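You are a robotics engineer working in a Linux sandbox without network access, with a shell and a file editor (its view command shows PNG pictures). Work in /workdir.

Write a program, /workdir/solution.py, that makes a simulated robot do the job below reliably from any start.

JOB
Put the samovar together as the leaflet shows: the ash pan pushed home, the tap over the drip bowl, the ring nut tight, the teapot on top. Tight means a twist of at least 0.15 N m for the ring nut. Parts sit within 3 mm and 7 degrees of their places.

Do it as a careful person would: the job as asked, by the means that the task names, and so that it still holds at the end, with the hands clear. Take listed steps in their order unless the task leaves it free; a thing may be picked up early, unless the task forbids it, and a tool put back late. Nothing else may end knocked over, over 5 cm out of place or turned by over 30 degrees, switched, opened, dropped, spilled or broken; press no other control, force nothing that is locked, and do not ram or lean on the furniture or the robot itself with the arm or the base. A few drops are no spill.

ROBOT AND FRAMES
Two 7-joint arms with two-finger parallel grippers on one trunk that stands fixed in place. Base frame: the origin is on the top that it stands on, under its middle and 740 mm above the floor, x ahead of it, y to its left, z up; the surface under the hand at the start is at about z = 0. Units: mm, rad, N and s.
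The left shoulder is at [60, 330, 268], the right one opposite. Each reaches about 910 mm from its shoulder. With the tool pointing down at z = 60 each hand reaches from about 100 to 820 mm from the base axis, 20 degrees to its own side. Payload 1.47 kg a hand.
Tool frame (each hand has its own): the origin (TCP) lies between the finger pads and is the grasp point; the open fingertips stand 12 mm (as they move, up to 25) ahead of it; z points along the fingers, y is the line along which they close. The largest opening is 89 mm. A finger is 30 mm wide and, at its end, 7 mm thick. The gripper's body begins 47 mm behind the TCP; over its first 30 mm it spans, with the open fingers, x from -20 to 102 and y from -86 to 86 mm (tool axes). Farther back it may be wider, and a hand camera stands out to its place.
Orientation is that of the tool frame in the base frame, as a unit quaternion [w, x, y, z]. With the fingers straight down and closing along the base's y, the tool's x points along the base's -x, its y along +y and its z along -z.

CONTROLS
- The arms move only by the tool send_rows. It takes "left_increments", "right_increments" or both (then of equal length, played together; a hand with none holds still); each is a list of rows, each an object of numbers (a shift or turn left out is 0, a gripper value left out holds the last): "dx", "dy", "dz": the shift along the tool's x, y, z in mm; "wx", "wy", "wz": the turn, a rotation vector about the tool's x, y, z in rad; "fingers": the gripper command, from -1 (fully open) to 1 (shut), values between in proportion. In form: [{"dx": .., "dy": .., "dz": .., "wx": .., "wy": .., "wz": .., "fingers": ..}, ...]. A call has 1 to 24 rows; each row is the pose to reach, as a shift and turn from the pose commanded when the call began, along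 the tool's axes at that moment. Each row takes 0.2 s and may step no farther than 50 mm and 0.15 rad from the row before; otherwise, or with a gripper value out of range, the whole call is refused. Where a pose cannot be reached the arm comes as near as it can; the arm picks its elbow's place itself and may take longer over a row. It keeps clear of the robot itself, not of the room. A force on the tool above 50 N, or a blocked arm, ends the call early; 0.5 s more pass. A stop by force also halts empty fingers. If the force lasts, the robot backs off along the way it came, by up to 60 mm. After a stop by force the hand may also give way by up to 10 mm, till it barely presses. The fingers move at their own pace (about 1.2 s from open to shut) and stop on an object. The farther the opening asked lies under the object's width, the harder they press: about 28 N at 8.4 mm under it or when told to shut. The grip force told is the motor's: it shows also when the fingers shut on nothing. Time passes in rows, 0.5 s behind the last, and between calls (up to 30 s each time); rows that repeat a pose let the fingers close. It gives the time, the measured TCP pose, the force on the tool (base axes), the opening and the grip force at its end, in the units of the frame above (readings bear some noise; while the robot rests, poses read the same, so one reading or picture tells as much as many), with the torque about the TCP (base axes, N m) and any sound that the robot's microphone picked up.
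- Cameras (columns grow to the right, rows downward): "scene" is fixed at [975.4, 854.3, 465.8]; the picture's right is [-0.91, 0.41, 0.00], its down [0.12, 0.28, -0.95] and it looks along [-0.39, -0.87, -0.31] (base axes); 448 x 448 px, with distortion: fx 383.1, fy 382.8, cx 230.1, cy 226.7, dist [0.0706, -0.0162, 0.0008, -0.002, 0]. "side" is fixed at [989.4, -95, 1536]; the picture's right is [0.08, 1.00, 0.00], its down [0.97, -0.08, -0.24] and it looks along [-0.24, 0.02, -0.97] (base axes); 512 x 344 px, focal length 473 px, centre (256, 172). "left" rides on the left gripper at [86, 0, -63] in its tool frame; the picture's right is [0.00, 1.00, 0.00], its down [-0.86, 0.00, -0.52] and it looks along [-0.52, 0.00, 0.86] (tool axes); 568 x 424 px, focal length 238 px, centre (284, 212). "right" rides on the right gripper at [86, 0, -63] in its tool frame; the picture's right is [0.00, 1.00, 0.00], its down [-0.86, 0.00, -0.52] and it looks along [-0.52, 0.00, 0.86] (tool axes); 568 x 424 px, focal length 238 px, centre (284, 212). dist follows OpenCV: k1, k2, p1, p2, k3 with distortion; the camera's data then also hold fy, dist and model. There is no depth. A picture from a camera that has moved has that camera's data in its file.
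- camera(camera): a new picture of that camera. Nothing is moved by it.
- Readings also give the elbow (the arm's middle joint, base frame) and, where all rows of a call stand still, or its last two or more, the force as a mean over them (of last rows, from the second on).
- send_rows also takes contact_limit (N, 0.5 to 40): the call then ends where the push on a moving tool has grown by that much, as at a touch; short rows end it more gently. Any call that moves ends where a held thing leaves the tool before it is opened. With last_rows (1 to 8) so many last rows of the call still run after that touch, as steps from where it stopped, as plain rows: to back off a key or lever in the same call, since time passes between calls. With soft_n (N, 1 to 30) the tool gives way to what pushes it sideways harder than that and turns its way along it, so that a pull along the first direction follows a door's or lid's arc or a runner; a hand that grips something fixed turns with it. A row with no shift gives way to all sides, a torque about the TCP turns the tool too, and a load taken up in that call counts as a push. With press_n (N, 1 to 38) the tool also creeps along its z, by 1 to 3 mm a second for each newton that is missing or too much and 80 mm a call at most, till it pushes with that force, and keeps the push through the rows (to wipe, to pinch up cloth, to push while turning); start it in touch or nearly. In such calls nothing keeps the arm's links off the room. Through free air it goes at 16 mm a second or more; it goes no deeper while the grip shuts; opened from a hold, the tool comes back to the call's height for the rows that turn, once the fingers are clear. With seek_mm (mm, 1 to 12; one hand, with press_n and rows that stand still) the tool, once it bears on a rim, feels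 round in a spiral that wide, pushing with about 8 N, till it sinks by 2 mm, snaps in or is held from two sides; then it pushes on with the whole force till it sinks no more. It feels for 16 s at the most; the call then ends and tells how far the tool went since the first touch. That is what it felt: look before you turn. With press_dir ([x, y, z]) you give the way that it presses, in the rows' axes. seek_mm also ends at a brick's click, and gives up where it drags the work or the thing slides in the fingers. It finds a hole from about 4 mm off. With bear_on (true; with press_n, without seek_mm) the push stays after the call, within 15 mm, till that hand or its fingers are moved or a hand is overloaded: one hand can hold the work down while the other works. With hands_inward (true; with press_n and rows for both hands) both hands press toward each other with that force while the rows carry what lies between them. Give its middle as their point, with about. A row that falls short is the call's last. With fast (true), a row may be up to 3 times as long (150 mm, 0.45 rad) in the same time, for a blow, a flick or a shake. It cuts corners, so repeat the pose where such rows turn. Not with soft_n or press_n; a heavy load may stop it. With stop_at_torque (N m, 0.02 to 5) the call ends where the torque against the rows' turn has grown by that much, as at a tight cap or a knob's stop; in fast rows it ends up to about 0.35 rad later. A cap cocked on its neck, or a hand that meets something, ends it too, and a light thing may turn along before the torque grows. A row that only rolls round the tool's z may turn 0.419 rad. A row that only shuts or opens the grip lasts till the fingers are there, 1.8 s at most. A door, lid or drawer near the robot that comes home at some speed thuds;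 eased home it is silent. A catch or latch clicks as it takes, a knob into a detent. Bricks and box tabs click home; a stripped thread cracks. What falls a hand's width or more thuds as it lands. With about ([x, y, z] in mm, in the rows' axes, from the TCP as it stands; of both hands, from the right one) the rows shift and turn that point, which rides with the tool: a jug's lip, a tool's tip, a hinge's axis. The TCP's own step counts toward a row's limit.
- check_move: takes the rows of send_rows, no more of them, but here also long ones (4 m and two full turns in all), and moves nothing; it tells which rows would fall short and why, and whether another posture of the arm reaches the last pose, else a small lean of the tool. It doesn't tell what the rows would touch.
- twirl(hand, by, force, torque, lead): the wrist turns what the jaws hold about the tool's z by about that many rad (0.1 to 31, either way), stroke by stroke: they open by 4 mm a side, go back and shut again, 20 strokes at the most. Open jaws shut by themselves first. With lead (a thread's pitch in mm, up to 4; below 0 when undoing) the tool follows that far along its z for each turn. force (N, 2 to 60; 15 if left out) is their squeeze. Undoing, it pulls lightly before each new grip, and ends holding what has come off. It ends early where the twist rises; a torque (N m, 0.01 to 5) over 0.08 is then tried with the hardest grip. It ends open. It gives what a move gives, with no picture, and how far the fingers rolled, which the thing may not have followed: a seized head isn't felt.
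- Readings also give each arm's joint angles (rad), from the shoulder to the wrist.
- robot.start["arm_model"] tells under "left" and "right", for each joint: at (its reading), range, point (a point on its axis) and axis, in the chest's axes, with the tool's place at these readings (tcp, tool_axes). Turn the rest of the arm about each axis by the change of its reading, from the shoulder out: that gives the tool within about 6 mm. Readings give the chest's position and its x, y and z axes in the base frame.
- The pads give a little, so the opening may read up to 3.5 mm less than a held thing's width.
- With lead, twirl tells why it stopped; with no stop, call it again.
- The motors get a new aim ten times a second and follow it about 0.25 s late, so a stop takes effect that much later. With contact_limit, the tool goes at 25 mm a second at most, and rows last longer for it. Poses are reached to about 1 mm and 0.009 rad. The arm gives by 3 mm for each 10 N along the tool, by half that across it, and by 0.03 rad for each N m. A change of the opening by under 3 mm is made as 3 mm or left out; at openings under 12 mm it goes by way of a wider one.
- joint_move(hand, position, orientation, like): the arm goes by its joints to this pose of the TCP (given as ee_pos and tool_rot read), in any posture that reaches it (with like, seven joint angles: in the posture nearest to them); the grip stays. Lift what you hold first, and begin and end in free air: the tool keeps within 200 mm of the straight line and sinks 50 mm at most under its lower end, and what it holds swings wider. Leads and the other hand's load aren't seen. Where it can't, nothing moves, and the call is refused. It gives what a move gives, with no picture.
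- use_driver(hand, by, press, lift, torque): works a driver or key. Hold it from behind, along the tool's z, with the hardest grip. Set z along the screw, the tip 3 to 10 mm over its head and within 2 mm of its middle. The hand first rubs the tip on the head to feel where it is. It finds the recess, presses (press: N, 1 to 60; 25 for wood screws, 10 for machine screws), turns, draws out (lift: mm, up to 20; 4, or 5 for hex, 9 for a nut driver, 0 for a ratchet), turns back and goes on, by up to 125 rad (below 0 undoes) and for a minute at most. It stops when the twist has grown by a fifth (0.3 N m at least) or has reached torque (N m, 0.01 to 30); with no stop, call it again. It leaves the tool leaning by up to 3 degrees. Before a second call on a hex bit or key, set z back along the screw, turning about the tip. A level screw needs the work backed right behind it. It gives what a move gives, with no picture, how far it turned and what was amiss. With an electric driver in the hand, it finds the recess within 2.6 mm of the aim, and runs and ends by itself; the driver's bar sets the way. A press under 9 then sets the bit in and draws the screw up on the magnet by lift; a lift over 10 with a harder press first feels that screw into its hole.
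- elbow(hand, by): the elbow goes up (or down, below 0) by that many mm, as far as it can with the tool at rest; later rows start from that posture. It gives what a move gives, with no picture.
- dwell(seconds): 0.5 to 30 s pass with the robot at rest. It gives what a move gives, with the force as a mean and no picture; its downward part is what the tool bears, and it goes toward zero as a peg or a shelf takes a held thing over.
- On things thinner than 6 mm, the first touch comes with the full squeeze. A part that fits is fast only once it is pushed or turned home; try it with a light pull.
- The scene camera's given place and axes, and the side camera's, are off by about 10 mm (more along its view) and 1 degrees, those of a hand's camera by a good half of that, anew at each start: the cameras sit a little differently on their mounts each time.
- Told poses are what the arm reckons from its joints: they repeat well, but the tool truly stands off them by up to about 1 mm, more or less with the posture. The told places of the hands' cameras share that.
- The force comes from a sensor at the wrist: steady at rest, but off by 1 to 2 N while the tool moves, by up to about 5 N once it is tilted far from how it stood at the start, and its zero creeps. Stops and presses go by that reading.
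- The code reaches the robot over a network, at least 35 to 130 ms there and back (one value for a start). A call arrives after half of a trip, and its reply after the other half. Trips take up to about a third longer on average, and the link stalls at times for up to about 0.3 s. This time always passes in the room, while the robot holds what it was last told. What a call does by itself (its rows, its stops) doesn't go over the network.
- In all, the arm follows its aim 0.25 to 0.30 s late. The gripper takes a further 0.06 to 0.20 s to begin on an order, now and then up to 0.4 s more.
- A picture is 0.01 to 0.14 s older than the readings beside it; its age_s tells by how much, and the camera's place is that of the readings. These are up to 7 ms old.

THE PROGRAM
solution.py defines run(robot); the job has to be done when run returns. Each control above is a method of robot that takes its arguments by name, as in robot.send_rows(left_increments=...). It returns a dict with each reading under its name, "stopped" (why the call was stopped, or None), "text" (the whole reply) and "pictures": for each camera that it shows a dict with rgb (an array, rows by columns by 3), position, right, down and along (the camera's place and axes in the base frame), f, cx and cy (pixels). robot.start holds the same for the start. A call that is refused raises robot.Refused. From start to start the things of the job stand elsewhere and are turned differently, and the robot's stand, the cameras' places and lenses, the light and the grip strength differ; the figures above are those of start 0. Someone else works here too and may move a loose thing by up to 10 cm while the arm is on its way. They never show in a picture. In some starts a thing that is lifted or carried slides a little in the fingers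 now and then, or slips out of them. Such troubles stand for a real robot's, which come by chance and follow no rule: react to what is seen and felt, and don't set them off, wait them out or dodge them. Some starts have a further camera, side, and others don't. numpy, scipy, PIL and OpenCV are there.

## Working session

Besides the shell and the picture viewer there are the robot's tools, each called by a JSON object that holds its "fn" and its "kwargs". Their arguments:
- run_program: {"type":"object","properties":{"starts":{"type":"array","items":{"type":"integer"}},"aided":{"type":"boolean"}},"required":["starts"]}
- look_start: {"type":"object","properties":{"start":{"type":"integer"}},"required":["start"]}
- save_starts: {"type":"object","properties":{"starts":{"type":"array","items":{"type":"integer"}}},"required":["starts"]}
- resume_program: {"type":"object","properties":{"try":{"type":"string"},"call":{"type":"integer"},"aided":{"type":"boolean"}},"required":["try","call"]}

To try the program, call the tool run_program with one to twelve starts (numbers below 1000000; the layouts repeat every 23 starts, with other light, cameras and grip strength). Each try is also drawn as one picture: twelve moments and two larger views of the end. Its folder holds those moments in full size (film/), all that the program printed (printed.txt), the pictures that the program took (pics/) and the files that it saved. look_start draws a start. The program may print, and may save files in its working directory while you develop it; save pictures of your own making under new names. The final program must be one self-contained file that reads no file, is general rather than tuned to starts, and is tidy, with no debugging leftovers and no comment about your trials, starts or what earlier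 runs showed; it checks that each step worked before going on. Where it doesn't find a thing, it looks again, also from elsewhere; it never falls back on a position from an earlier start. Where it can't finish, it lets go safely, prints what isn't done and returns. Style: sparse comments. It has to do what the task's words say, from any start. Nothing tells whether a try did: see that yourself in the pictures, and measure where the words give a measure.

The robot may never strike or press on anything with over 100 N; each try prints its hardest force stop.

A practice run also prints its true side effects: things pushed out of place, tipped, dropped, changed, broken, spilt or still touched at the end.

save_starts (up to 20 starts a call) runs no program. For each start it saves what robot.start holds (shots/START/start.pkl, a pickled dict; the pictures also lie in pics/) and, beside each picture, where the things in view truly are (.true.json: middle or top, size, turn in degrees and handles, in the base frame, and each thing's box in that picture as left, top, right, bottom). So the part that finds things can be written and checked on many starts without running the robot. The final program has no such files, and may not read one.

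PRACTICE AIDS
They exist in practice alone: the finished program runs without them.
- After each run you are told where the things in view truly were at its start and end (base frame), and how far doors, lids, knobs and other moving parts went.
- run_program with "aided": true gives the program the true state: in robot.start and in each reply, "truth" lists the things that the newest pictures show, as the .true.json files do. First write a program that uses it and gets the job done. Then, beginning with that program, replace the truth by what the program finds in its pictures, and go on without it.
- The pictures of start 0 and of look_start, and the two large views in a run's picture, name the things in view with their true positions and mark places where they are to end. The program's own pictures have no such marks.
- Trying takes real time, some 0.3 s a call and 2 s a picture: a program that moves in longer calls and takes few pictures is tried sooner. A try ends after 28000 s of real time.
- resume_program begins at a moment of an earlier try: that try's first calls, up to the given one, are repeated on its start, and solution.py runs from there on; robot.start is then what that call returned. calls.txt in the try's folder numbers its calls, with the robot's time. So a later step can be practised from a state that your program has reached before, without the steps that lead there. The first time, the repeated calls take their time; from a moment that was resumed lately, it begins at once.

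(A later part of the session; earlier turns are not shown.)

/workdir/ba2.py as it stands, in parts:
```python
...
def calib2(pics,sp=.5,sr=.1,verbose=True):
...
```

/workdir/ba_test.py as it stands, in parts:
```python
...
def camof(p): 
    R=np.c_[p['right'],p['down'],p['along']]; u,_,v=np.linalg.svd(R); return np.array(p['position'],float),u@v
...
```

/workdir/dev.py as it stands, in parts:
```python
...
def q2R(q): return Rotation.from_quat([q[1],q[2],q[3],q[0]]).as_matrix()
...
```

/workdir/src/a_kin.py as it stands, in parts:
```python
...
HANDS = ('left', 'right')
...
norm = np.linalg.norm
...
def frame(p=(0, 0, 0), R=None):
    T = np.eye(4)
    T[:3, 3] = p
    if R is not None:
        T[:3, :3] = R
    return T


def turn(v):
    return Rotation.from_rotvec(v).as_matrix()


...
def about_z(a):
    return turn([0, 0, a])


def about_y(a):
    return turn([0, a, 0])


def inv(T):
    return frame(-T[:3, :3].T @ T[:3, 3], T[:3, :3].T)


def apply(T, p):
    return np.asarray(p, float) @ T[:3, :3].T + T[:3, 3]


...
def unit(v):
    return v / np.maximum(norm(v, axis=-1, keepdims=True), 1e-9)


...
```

```bash
cd /workdir; cat > t.py <<'EOF'
from ba2 import *
import glob
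M=[];out={}
for s in (0,7,12,21):
    L=pickle.load(open(f'runs/005_start{s}/log.pkl','rb'))
    for l in L:
        if l['hand'] in('left','right'):
            c,R=camof(l['pic']); h=l['hand']; Rt=q2R(l['last'][h+'_tool_rot'])
            M.append(np.r_[R.T@(c-l['last'][h+'_ee_pos']),Rot.from_matrix(Rt.T@R@np.array([[0,1,0],[-1,0,0],[0,0,1]])).as_rotvec()])
    for h in('left','right'):
        out[s,h]=calib2([l['pic'] for l in L if l['hand']==h and l['tag']=='cal'],sp=.3,sr=.05,verbose=False)[:8]
    if s==0:
        for h in('left','right'): out[s,h]=calib2([l['pic'] for l in L if l['hand']==h and l['tag']!='gripper'][:17],sp=.3,sr=.05,verbose=False)[:8]
np.set_printoptions(precision=5)
print(np.mean(M,0),np.std(M,0)); pickle.dump(out,open('ba_mounts.pkl','wb'))
from PIL import Image
import os
L=pickle.load(open(f'runs/005_start0/log.pkl','rb'));os.makedirs('d5',exist_ok=True)
for i,l in enumerate(L): Image.fromarray(l['pic']['rgb']).save(f'd5/{i:02d}.png')
print([(i,l['tag']) for i,l in enumerate(L)])
EOF
python3 t.py
```

```text
[ 86.449  -0.102 -63.112  -0.518  -0.001   0.856] [0.257 0.37  0.212 0.001 0.001 0.   ]
175 med 0.2310314509057434 x [ 8.125  0.895 -1.254  0.363 -1.493 -0.145 -0.349  0.039] sd [0.867 1.274 5.3   0.262 0.216 0.45  0.728 0.694]
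570 med 0.23107743737471886 x [-0.703 -0.803 -4.797 -0.456  0.049  0.91  -0.297  0.033] sd [0.515 0.621 3.829 0.136 0.125 0.257 0.459 0.284]
736 med 0.6547643550555506 x [ 2.526  0.881 -3.61   0.487 -0.299 -0.693 -0.338 -0.738] sd [0.354 0.495 0.931 0.113 0.099 0.17  0.27  0.287]
1243 med 0.2776085462074874 x [-0.885 -1.178 -6.316 -0.477  0.133  0.806 -0.575 -0.068] sd [0.238 0.332 0.882 0.073 0.064 0.101 0.19  0.142]
336 med 0.2873960416749156 x [-4.814 -2.578  2.44  -0.153  0.501 -0.045 -0.068 -0.866] sd [0.418 0.442 4.423 0.095 0.097 0.278 0.527 0.559]
653 med 0.2329609422384392 x [-1.622 -2.514  0.553 -0.168  0.393  1.363 -0.79  -0.212] sd [0.422 0.522 3.842 0.118 0.102 0.216 0.411 0.331]
206 med 0.3554108878287946 x [-3.772 -0.992  2.175  0.134  0.593  0.06  -0.64  -0.581] sd [0.491 0.44  4.714 0.096 0.111 0.341 0.588 0.518]
838 med 0.24525972152244652 x [ 3.447  2.778 -1.32  -0.461  0.289 -1.301 -0.305 -0.368] sd [0.376 0.522 3.822 0.119 0.095 0.217 0.388 0.286]
209 med 0.22177375731836488 x [-6.392  0.376 -6.571 -0.219 -1.079 -0.996 -0.046  0.249] sd [0.531 0.543 4.504 0.111 0.124 0.371 0.583 0.667]
640 med 0.21324787972077341 x [-0.812  2.645 -5.458  0.415  0.281 -0.907 -0.355  0.153] sd [0.334 0.307 3.636 0.069 0.076 0.166 0.333 0.245]
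[  0.02595 -41.03291 -98.66618  -0.00025  -0.54353  -0.00014] [0.42769 0.43794 0.43627 0.00162 0.00152 0.00099]
[(0, 'cal'), (1, 'cal'), (2, 'cal'), (3, 'cal'), (4, 'cal'), (5, 'cal'), (6, 'cal'), (7, 'cal'), (8, 'cal'), (9, 'cal'), (10, 'cal'), (11, 'cal'), (12, 'small teapot'), (13, 'small teapot'), (14, 'tank lid'), (15, 'teapot lid'), (16, 'teapot lid'), (17, 'tea infuser'), (18, 'tea infuser'), (19, 'drip bowl'), (20, 'drip bowl'), (21, 'ash pan'), (22, 'ash pan'), (23, 'base'), (24, 'base'), (25, 'chimney'), (26, 'chimney'), (27, 'tank'), (28, 'tank'), (29, 'samovar crown'), (30, 'samovar crown'), (31, 'ring nut'), (32, 'ring nut'), (33, 'sealing ring'), (34, 'sealing ring'), (35, 'tap key'), (36, 'tap key'), (37, 'tap key'), (38, 'base'), (39, 'base'), (40, 'gripper'), (41, 'gripper'), (42, 'gripper'), (43, 'gripper'), (44, 'arms'), (45, 'arms')]
```

```bash
cd /workdir; python3 -c "
from PIL import Image
W=Image.new('RGB',(4*440,520))
for k,i in enumerate((40,41,42,43)):
    W.paste(Image.open(f'd5/{i}.png').crop((174,60,394,320)).rotate(180).resize((440,520),Image.LANCZOS),(k*440,0))
W.save('v/a.png')"
```

```text
(no output)
```

View /workdir/v/a.png

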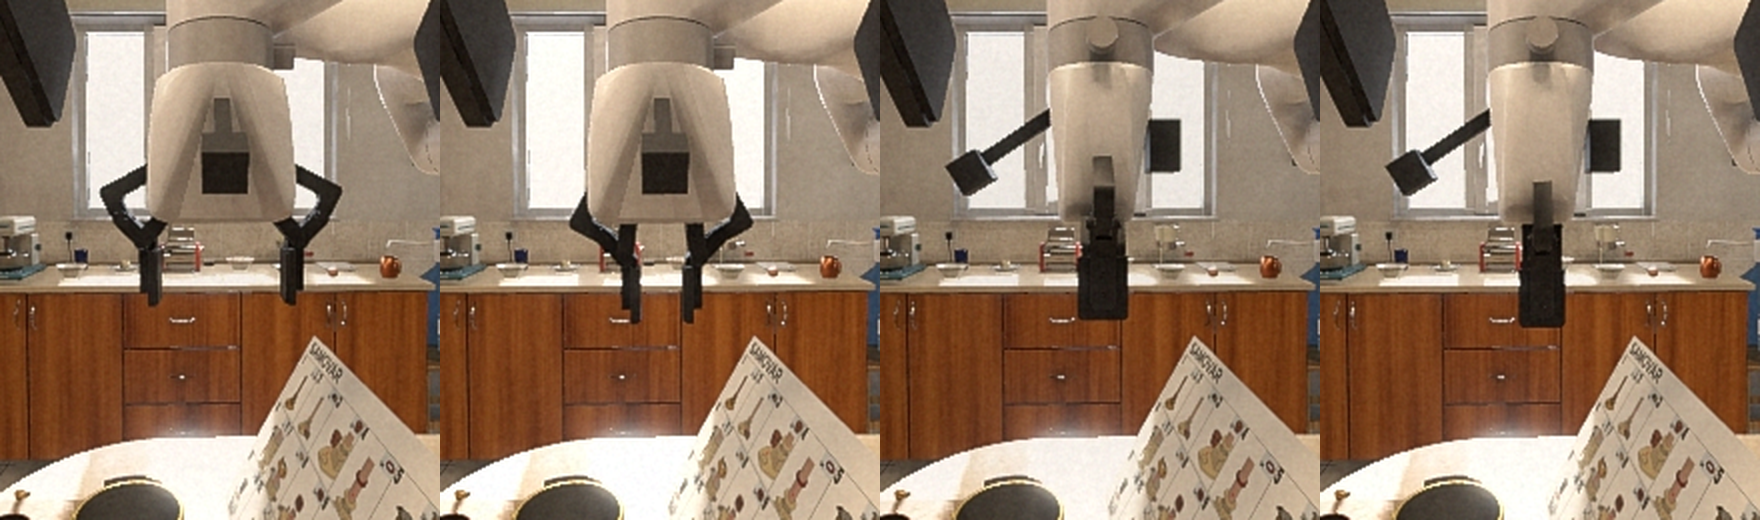

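```bash
cd /workdir; cat > fing_fit.py <<'EOF'
exec(open('src/a_kin.py').read())
import pickle,glob
from scipy.sparse import lil_matrix
np.set_printoptions(precision=2,suppress=True,linewidth=170)
MOUNT=frame([86.35,0,-63.2],about_y(-0.5437)@about_z(np.pi/2))
print(MOUNT)
F=237.5;C=np.array([283.5,211.5])
BA=pickle.load(open('ba_mounts.pkl','rb'))
def mount(x): return MOUNT@frame(x[:3],turn(x[3:6]/100))
def proj(x,P):
    c=apply(inv(mount(x)),P); return c[:,:2]/c[:,2:]*F+C
def back(x,uv,axis,val):
    M=mount(x); d=M[:3,:3]@np.r_[(np.array(uv)-C)/F,1]; return M[:3,3]+d*(val-M[axis,3])/d[axis]
x17=np.array([-4.7,3.5,-7.2,.25,-.8,-.45])
def px(a,b): return (a+.5)/3-.5,(b+.5)/3-.5+230
segs=[((622,222),(556,428),1,-44.35),((602,100),(625,193),1,-44.35),((558,78),(580,78),0,15),((546,90),(509,154),0,15),((482,180),(400,322),0,15),
      ((262,442),(85,552),0,7),((508,470),(530,470),0,-15),((380,338),(325,358),0,16)]
S=np.array([[back(x17,px(*a),ax,v),back(x17,px(*b),ax,v)] for a,b,ax,v in segs])
side=np.array([1,1,1,1,1,1,1,1])
print(S.reshape(-1,6))
imgs=[];key=[]
for s in range(23):
    P=pickle.load(open(f'shots/{s}/start.pkl','rb'))['pictures']
    for h in HANDS:
        if (s,h) in BA:
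            L=pickle.load(open(f'runs/005_start{s}/log.pkl','rb')); ims=[l['pic']['rgb'] for l in L if l['hand']==h and l['tag']=='cal']
        else: ims=[P[h]['rgb']]
        imgs.append([cv2.GaussianBlur(i.astype(np.float32).mean(2),(0,0),.6) for i in ims]);key.append((s,h))
def samples(S):
    P=[];Q=[];I=[];sg=[]
    for k,(a,b) in enumerate(S):
        n=[14,8,3,5,9,10,3,3][k]
        for m in(1,-1):
            for t in (np.arange(n)+.5)/n: P.append((a+(b-a)*t)*[1,m,1]);Q.append((b-a)*[0.01,0.01*m,0.01]);I.append(k);sg.append(m)
    return np.array(P),np.array(Q),np.array(I),np.array(sg)
POL=np.array([1,1,1,-1,-1,-1,-1,-1])
def normals(x,P,Q,I,sg):
    u=proj(x,P);t=unit(proj(x,P+Q)-u); return u,np.c_[t[:,1],-t[:,0]]*(POL[I]*sg)[:,None]
def search(g,u,n,r):
    o=np.arange(-r-1,r+1.01,.5); m=(u[:,None]+o[None,:,None]*n[:,None]).astype(np.float32)
    p=cv2.remap(g,m[...,0],m[...,1],cv2.INTER_CUBIC,borderMode=cv2.BORDER_REPLICATE); d=p[:,2:]-p[:,:-2]; oo=o[1:-1]
    dark=np.exp(-np.maximum(p[:,:-2]-90,0)/30)
    k=(d*dark)[:,1:-1].argmax(1)+1; i=np.arange(len(u)); k=np.clip(k+np.where(d[i,k+1]>d[i,k],1,0),1,len(oo)-2);a,b,c=d[i,k-1],d[i,k],d[i,k+1]
    off=oo[k]+.5*np.clip(.5*(a-c)/np.minimum(a-2*b+c,-1e-3),-1,1)
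    return off,(b>8)&(b>=a)&(b>=c)&(u[:,1]<420)
X=np.zeros((len(imgs),7))
P,Q,I,sg=samples(S)
def single(x,ims,P,Q,I,sg,rs):
    for r in rs:
        u,n=normals(x,P,Q,I,sg); obs=[]
        for g in ims:
            off,ok=search(g,u,n,r); obs.append((np.where(ok)[0],(u+n*off[:,None])[ok],n[ok]))
        i,v,nn=[np.concatenate(z) for z in zip(*obs)]
        x=least_squares(lambda x:np.r_[((proj(x,P[i])-v)*nn).sum(1)+x[6],x*[.05,.05,.05,.5,.5,.5,3]],x,loss='soft_l1' if r>3 else 'cauchy',f_scale=r/8).x
    return x,(i,v,nn)
for j,ims in enumerate(imgs):
    best=[]
    g=cv2.GaussianBlur(ims[0],(0,0),1.5)
    rng=np.random.default_rng(0)
    for x in rng.normal(size=(1500,7))*[4.5,4.5,4.5,.3,.3,.3,0]:
        u,n=normals(x,P,Q,I,sg);a=(u-3*n).astype(np.float32);b=(u+3*n).astype(np.float32)
        A=cv2.remap(g,a[None,:,0],a[None,:,1],1,borderMode=1);B=cv2.remap(g,b[None,:,0],b[None,:,1],1,borderMode=1); best.append((np.mean((B-A)/(A+B+10)),x))
    X[j]=single(max(best,key=lambda z:z[0])[1],ims,P,Q,I,sg,(10,6,4))[0]
S0=S.copy()
for it in range(4):
    P,Q,I,sg=samples(S);O=[]
    for j,ims in enumerate(imgs):
        X[j],o=single(X[j],ims,P,Q,I,sg,(4,2.5) if it<2 else (2,));O.append(o)
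    def res(z):
        Sx=z[:S.size].reshape(S.shape);Xx=z[S.size:].reshape(-1,7);P=samples(Sx)[0];out=[]
        for j,(i,v,nn) in enumerate(O):
            r=(((proj(Xx[j],P[i])-v)*nn).sum(1)+Xx[j,6])/.25; r=np.sign(r)*np.sqrt(2*np.log1p(r*r/2))/np.sqrt(len(imgs[j]));out.append(r)
            out.append(Xx[j]/[4.5,4.5,4.5,.7,.7,.7,.15])
            if key[j] in BA: out.append((Xx[j,:6]-BA[key[j]][:6])/[.6,.6,5,.15,.15,.3])
        out.append((Sx-S0).ravel()/4); out.append((Sx[:2,:,1].ravel()+44.35)/.03); out.append([(Sx[0,0,0]-Sx[0,1,0])/.05,(Sx[1,0,2]-Sx[1,1,2])/.05,(Sx[3,0,0]-Sx[3,1,0])/.1,(Sx[2,0,0]-Sx[2,1,0])/.1,(Sx[2,0,2]-Sx[2,1,2])/.1])
        return np.concatenate(out)
    s=least_squares(res,np.r_[S.ravel(),X.ravel()],max_nfev=8);S=s.x[:S.size].reshape(S.shape);X=s.x[S.size:].reshape(-1,7)
    print(it,s.cost)
print(S.reshape(-1,6)); P=samples(S)[0]
for j,k in enumerate(key):
    i,v,nn=O[j];r=((proj(X[j],P[i])-v)*nn).sum(1)+X[j,6]
    if k in BA or k[0]==17: print(k,X[j],len(i),np.median(abs(r)).round(2),BA.get(k,np.zeros(6))[:6])
print(X.mean(0),X.std(0),abs(X).max(0))
print([round(float(np.median(abs(((proj(X[j],P[o[0]])-o[1])*o[2]).sum(1)+X[j,6]))),2) for j,o in enumerate(O)],[len(o[0]) for o in O])
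pickle.dump((S,dict(zip(key,X))),open('fing.pkl','wb'))
W=[]
for j in (0,1,5,9):
    im=cv2.resize(cv2.cvtColor(imgs[j][0].astype(np.uint8),8)[230:,:284],None,fx=3,fy=3);u,n=normals(X[j],*samples(S))
    for a,b in zip(u,n): cv2.line(im,tuple(int(z) for z in (a-[0,230])*3+1),tuple(int(z) for z in (a+3*b-[0,230])*3+1),(0,255,0),1)
    W.append(im)
cv2.imwrite('v/a.png',np.vstack([np.hstack(W[:2]),np.hstack(W[2:])]))
EOF
time python3 fing_fit.py
```

```text
[[  0.    -0.86  -0.52  86.35]
 [  1.     0.     0.     0.  ]
 [  0.    -0.52   0.86 -63.2 ]
 [  0.     0.     0.     1.  ]]
[[-15.28 -44.35   7.82 -16.42 -44.35 -23.52]
 [  9.27 -44.35  11.21 -12.29 -44.35  11.37]
 [ 15.   -49.49   9.78  15.   -46.19   9.81]
 [ 15.   -50.3    7.16  15.   -50.57  -5.11]
 [ 15.   -52.18  -9.43  15.   -52.31 -28.05]
 [  7.   -64.62 -35.86   7.   -74.19 -44.87]
 [-15.   -48.06 -29.   -15.   -45.31 -28.98]
 [ 16.   -52.75 -30.33  16.   -57.02 -32.37]]
0 1245.760093254314
1 1347.792218589687
2 1496.3404127806045
3 919.327126899727
[[-13.31 -44.36   3.89 -13.32 -44.34 -23.24]
 [  3.07 -44.33   9.86 -12.75 -44.36   9.85]
 [ 16.24 -48.79   9.68  16.22 -47.19   9.69]
 [ 17.21 -50.89   8.75  17.23 -51.1   -4.9 ]
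 [  9.63 -57.62  -9.65   9.52 -57.81 -26.05]
 [  9.61 -63.87 -35.18  10.31 -73.06 -45.17]
 [-14.28 -48.9  -27.01 -14.74 -46.26 -29.49]
 [ 18.23 -56.22 -33.82  15.5  -59.82 -31.42]]
(0, 'left') [  6.57   2.05 -11.7    0.48  -0.16  -0.58   0.06] 563 0.14 [ 2.53  0.88 -3.61  0.49 -0.3  -0.69]
(0, 'right') [-0.61 -1.42 -6.2  -0.52  0.1   0.89  0.09] 491 0.13 [-0.88 -1.18 -6.32 -0.48  0.13  0.81]
(7, 'left') [-4.62 -2.41  2.42 -0.13  0.5   0.18  0.13] 488 0.13 [-4.81 -2.58  2.44 -0.15  0.5  -0.05]
(7, 'right') [-1.53 -2.3   0.45 -0.1   0.34  1.32 -0.01] 399 0.13 [-1.62 -2.51  0.55 -0.17  0.39  1.36]
(12, 'left') [-4.   -1.25  8.28  0.16  0.62  0.28  0.14] 410 0.09 [-3.77 -0.99  2.18  0.13  0.59  0.06]
(12, 'right') [ 3.51  2.73  0.51 -0.44  0.25 -1.34 -0.19] 430 0.14 [ 3.45  2.78 -1.32 -0.46  0.29 -1.3 ]
(17, 'left') [-1.96  6.42  6.37  0.1   0.23  0.66 -0.15] 77 0.09 [0. 0. 0. 0. 0. 0.]
(17, 'right') [-5.58  2.44 -6.76 -0.02 -0.91 -0.33  0.1 ] 84 0.08 [0. 0. 0. 0. 0. 0.]
(21, 'left') [-6.66 -0.   -6.67 -0.29 -1.06 -0.49  0.04] 420 0.09 [-6.39  0.38 -6.57 -0.22 -1.08 -1.  ]
(21, 'right') [ -0.46   2.6  -11.17   0.34   0.22  -0.93  -0.04] 502 0.09 [-0.81  2.65 -5.46  0.42  0.28 -0.91]
[-0.35 -0.69  0.24  0.03  0.02  0.12 -0.  ] [2.83 3.37 6.61 0.51 0.58 0.6  0.2 ] [ 6.66  9.19 14.35  1.52  1.7   1.56  1.07]
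[0.14, 0.13, 0.11, 0.09, 0.1, 0.07, 0.05, 0.07, 0.06, 0.08, 0.09, 0.08, 0.05, 0.2, 0.13, 0.13, 0.06, 0.09, 0.07, 0.07, 0.06, 0.07, 0.08, 0.07, 0.09, 0.14, 0.07, 0.07, 0.08, 0.08, 0.1, 0.08, 0.05, 0.06, 0.09, 0.08, 0.07, 0.08, 0.11, 0.1, 0.07, 0.05, 0.09, 0.09, 0.06, 0.07] [563, 491, 68, 69, 81, 78, 81, 67, 72, 72, 88, 77, 69, 41, 488, 399, 72, 78, 71, 68, 49, 75, 93, 69, 410, 430, 69, 64, 69, 84, 75, 90, 75, 70, 77, 84, 79, 90, 93, 60, 68, 71, 420, 502, 93, 74]
real	0m43.989s
user	0m53.211s
sys	0m0.499s
```

View /workdir/v/a.png

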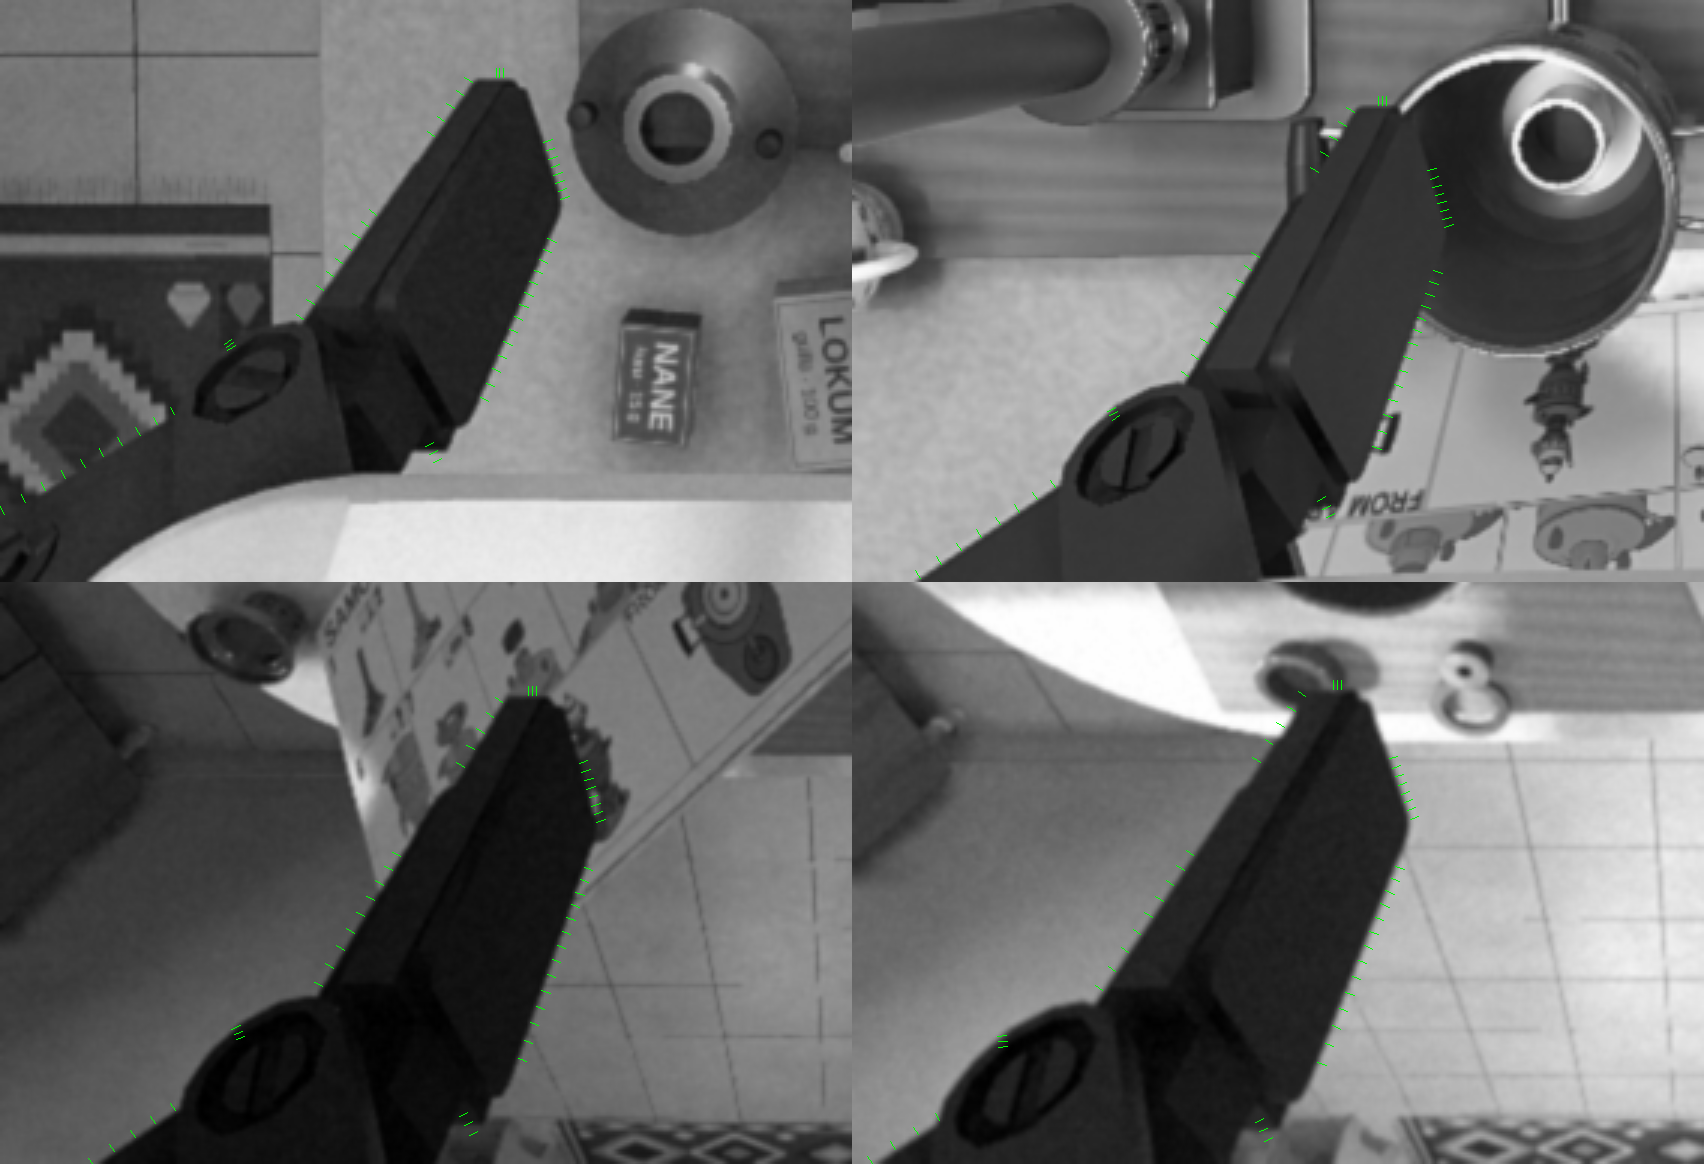

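```bash
cd /workdir; cat > t.py <<'EOF'
exec(open('src/a_kin.py').read())
import pickle
np.set_printoptions(precision=2,suppress=True,linewidth=170)
S,X=pickle.load(open('fing.pkl','rb'))
F=237.5;C=np.array([283.5,211.5])
def cam(p,x):
    u,_,v=np.linalg.svd(np.c_[p['right'],p['down'],p['along']]); return frame(p['position'],u@v)@frame(x[:3],turn(x[3:6]/100))
def rect(p,T,c,z,n=60):
    g=np.stack(np.meshgrid(np.arange(n)-n/2,np.arange(n)-n/2),-1)*1.2+c
    P=apply(inv(T),np.dstack([g,np.full((n,n),z)])); u=(P[...,:2]/P[...,2:]*F+C).astype(np.float32)
    if u.min()<3 or u[...,0].max()>565 or P[...,2].min()<0 or u[...,1].max()>380 or ((u[...,1]>235)&(abs(u[...,0]-284)>75)).any(): return None
    a=cv2.remap(np.log(p['rgb'].astype(np.float32).mean(2)+5),u[...,0],u[...,1],cv2.INTER_CUBIC); a=cv2.GaussianBlur(a,(0,0),1.2)-cv2.GaussianBlur(a,(0,0),4); a-=a.mean(); return a/norm(a)
for s in (0,7,12,21):
    L=pickle.load(open(f'runs/005_start{s}/log.pkl','rb'))
    for h in HANDS:
        P=[l['pic'] for l in L if l['hand']==h and l['tag']!='gripper'][:16];T=[cam(p,X[s,h]) for p in P];res=[]
        zs=np.arange(-8,20.1,1)
        for cx in range(150,800,40):
          for cy in range(-600,650,40):
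            ids=[i for i in range(len(P)) if rect(P[i],T[i],[cx,cy],6) is not None and norm(T[i][:3,3]-[cx,cy,0])<520]
            if len(ids)<3: continue
            sc=[]
            for z in zs:
                a=[rect(P[i],T[i],[cx,cy],z) for i in ids]; a=[x for x in a if x is not None]; n=len(a); sc.append((norm(sum(a))**2-n)/max(n*(n-1),1))
            k=np.argmax(sc)
            if sc[k]>.45 and 0<k<len(zs)-1: res.append(zs[k]+.5*(sc[k-1]-sc[k+1])/(sc[k-1]-2*sc[k]+sc[k+1]))
        r=np.array(res); print(s,h,X[s,h][2].round(1),'table',np.percentile(r[r<6],[25,50,75]) if (r<6).any() else None,(r<6).sum(),'board',np.percentile(r[r>6],[25,50,75]) if (r>6).any() else None,(r>6).sum(),flush=True)
EOF
time python3 t.py
```

```text
0 left -11.7 table [-0.98  1.05  3.08] 2 board [ 9.85 10.27 12.09] 4
0 right -6.2 table [0.41 0.85 1.16] 12 board [11.82 12.7  13.39] 29
7 left 2.4 table [0.87 1.93 2.82] 15 board [10.12 10.89 14.17] 42
7 right 0.5 table [-3.48 -1.29  0.7 ] 12 board [ 8.74 11.83 13.09] 34
12 left 8.3 table [-0.9  -0.59 -0.4 ] 6 board [ 8.72 11.49 15.16] 44
12 right 0.5 table [-4.43 -2.9   2.24] 19 board [10.47 12.61 15.96] 34
21 left -6.7 table [1.74 2.77 3.95] 10 board [10.17 11.15 14.13] 18
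Still running in the background as job /tmp/bash_jobs.1000/f4ab3c121cde (pid 1596).
```

```bash
cd /workdir; kill -- -$(cat /tmp/bash_jobs.1000/f4ab3c121cde/pid); python3 -c "
from PIL import Image,ImageDraw
ids=[12,13,14,15,16,17,18,19,20,21,22,23,24,25,26]
W=Image.new('RGB',(5*390,3*390))
for k,i in enumerate(ids):
    r=130 if i in(12,13,14,21,23,24,25,26) else 65
    im=Image.open(f'd5/{i}.png').crop((284-r,212-r,284+r,212+r)).rotate(180).resize((390,390),Image.LANCZOS); ImageDraw.Draw(im).text((3,3),str(i),fill=(255,0,255))
    W.paste(im,(k%5*390,k//5*390))
W.save('v/a.png')
ids=range(27,40)
W=Image.new('RGB',(5*390,3*390))
for k,i in enumerate(ids):
    r=130 if i in(27,28,38,39,29) else 65
    im=Image.open(f'd5/{i}.png').crop((284-r,212-r,284+r,212+r)).rotate(180).resize((390,390),Image.LANCZOS); ImageDraw.Draw(im).text((3,3),str(i),fill=(255,0,255))
    W.paste(im,(k%5*390,k//5*390))
W.paste(Image.open('d5/44.png').crop((224,0,448,224)).resize((390,390)),(3*390,780))
W.paste(Image.open('d5/45.png').crop((100,0,324,224)).resize((390,390)),(4*390,780))
W.save('v/b.png')"
```

```text
(no output)
```

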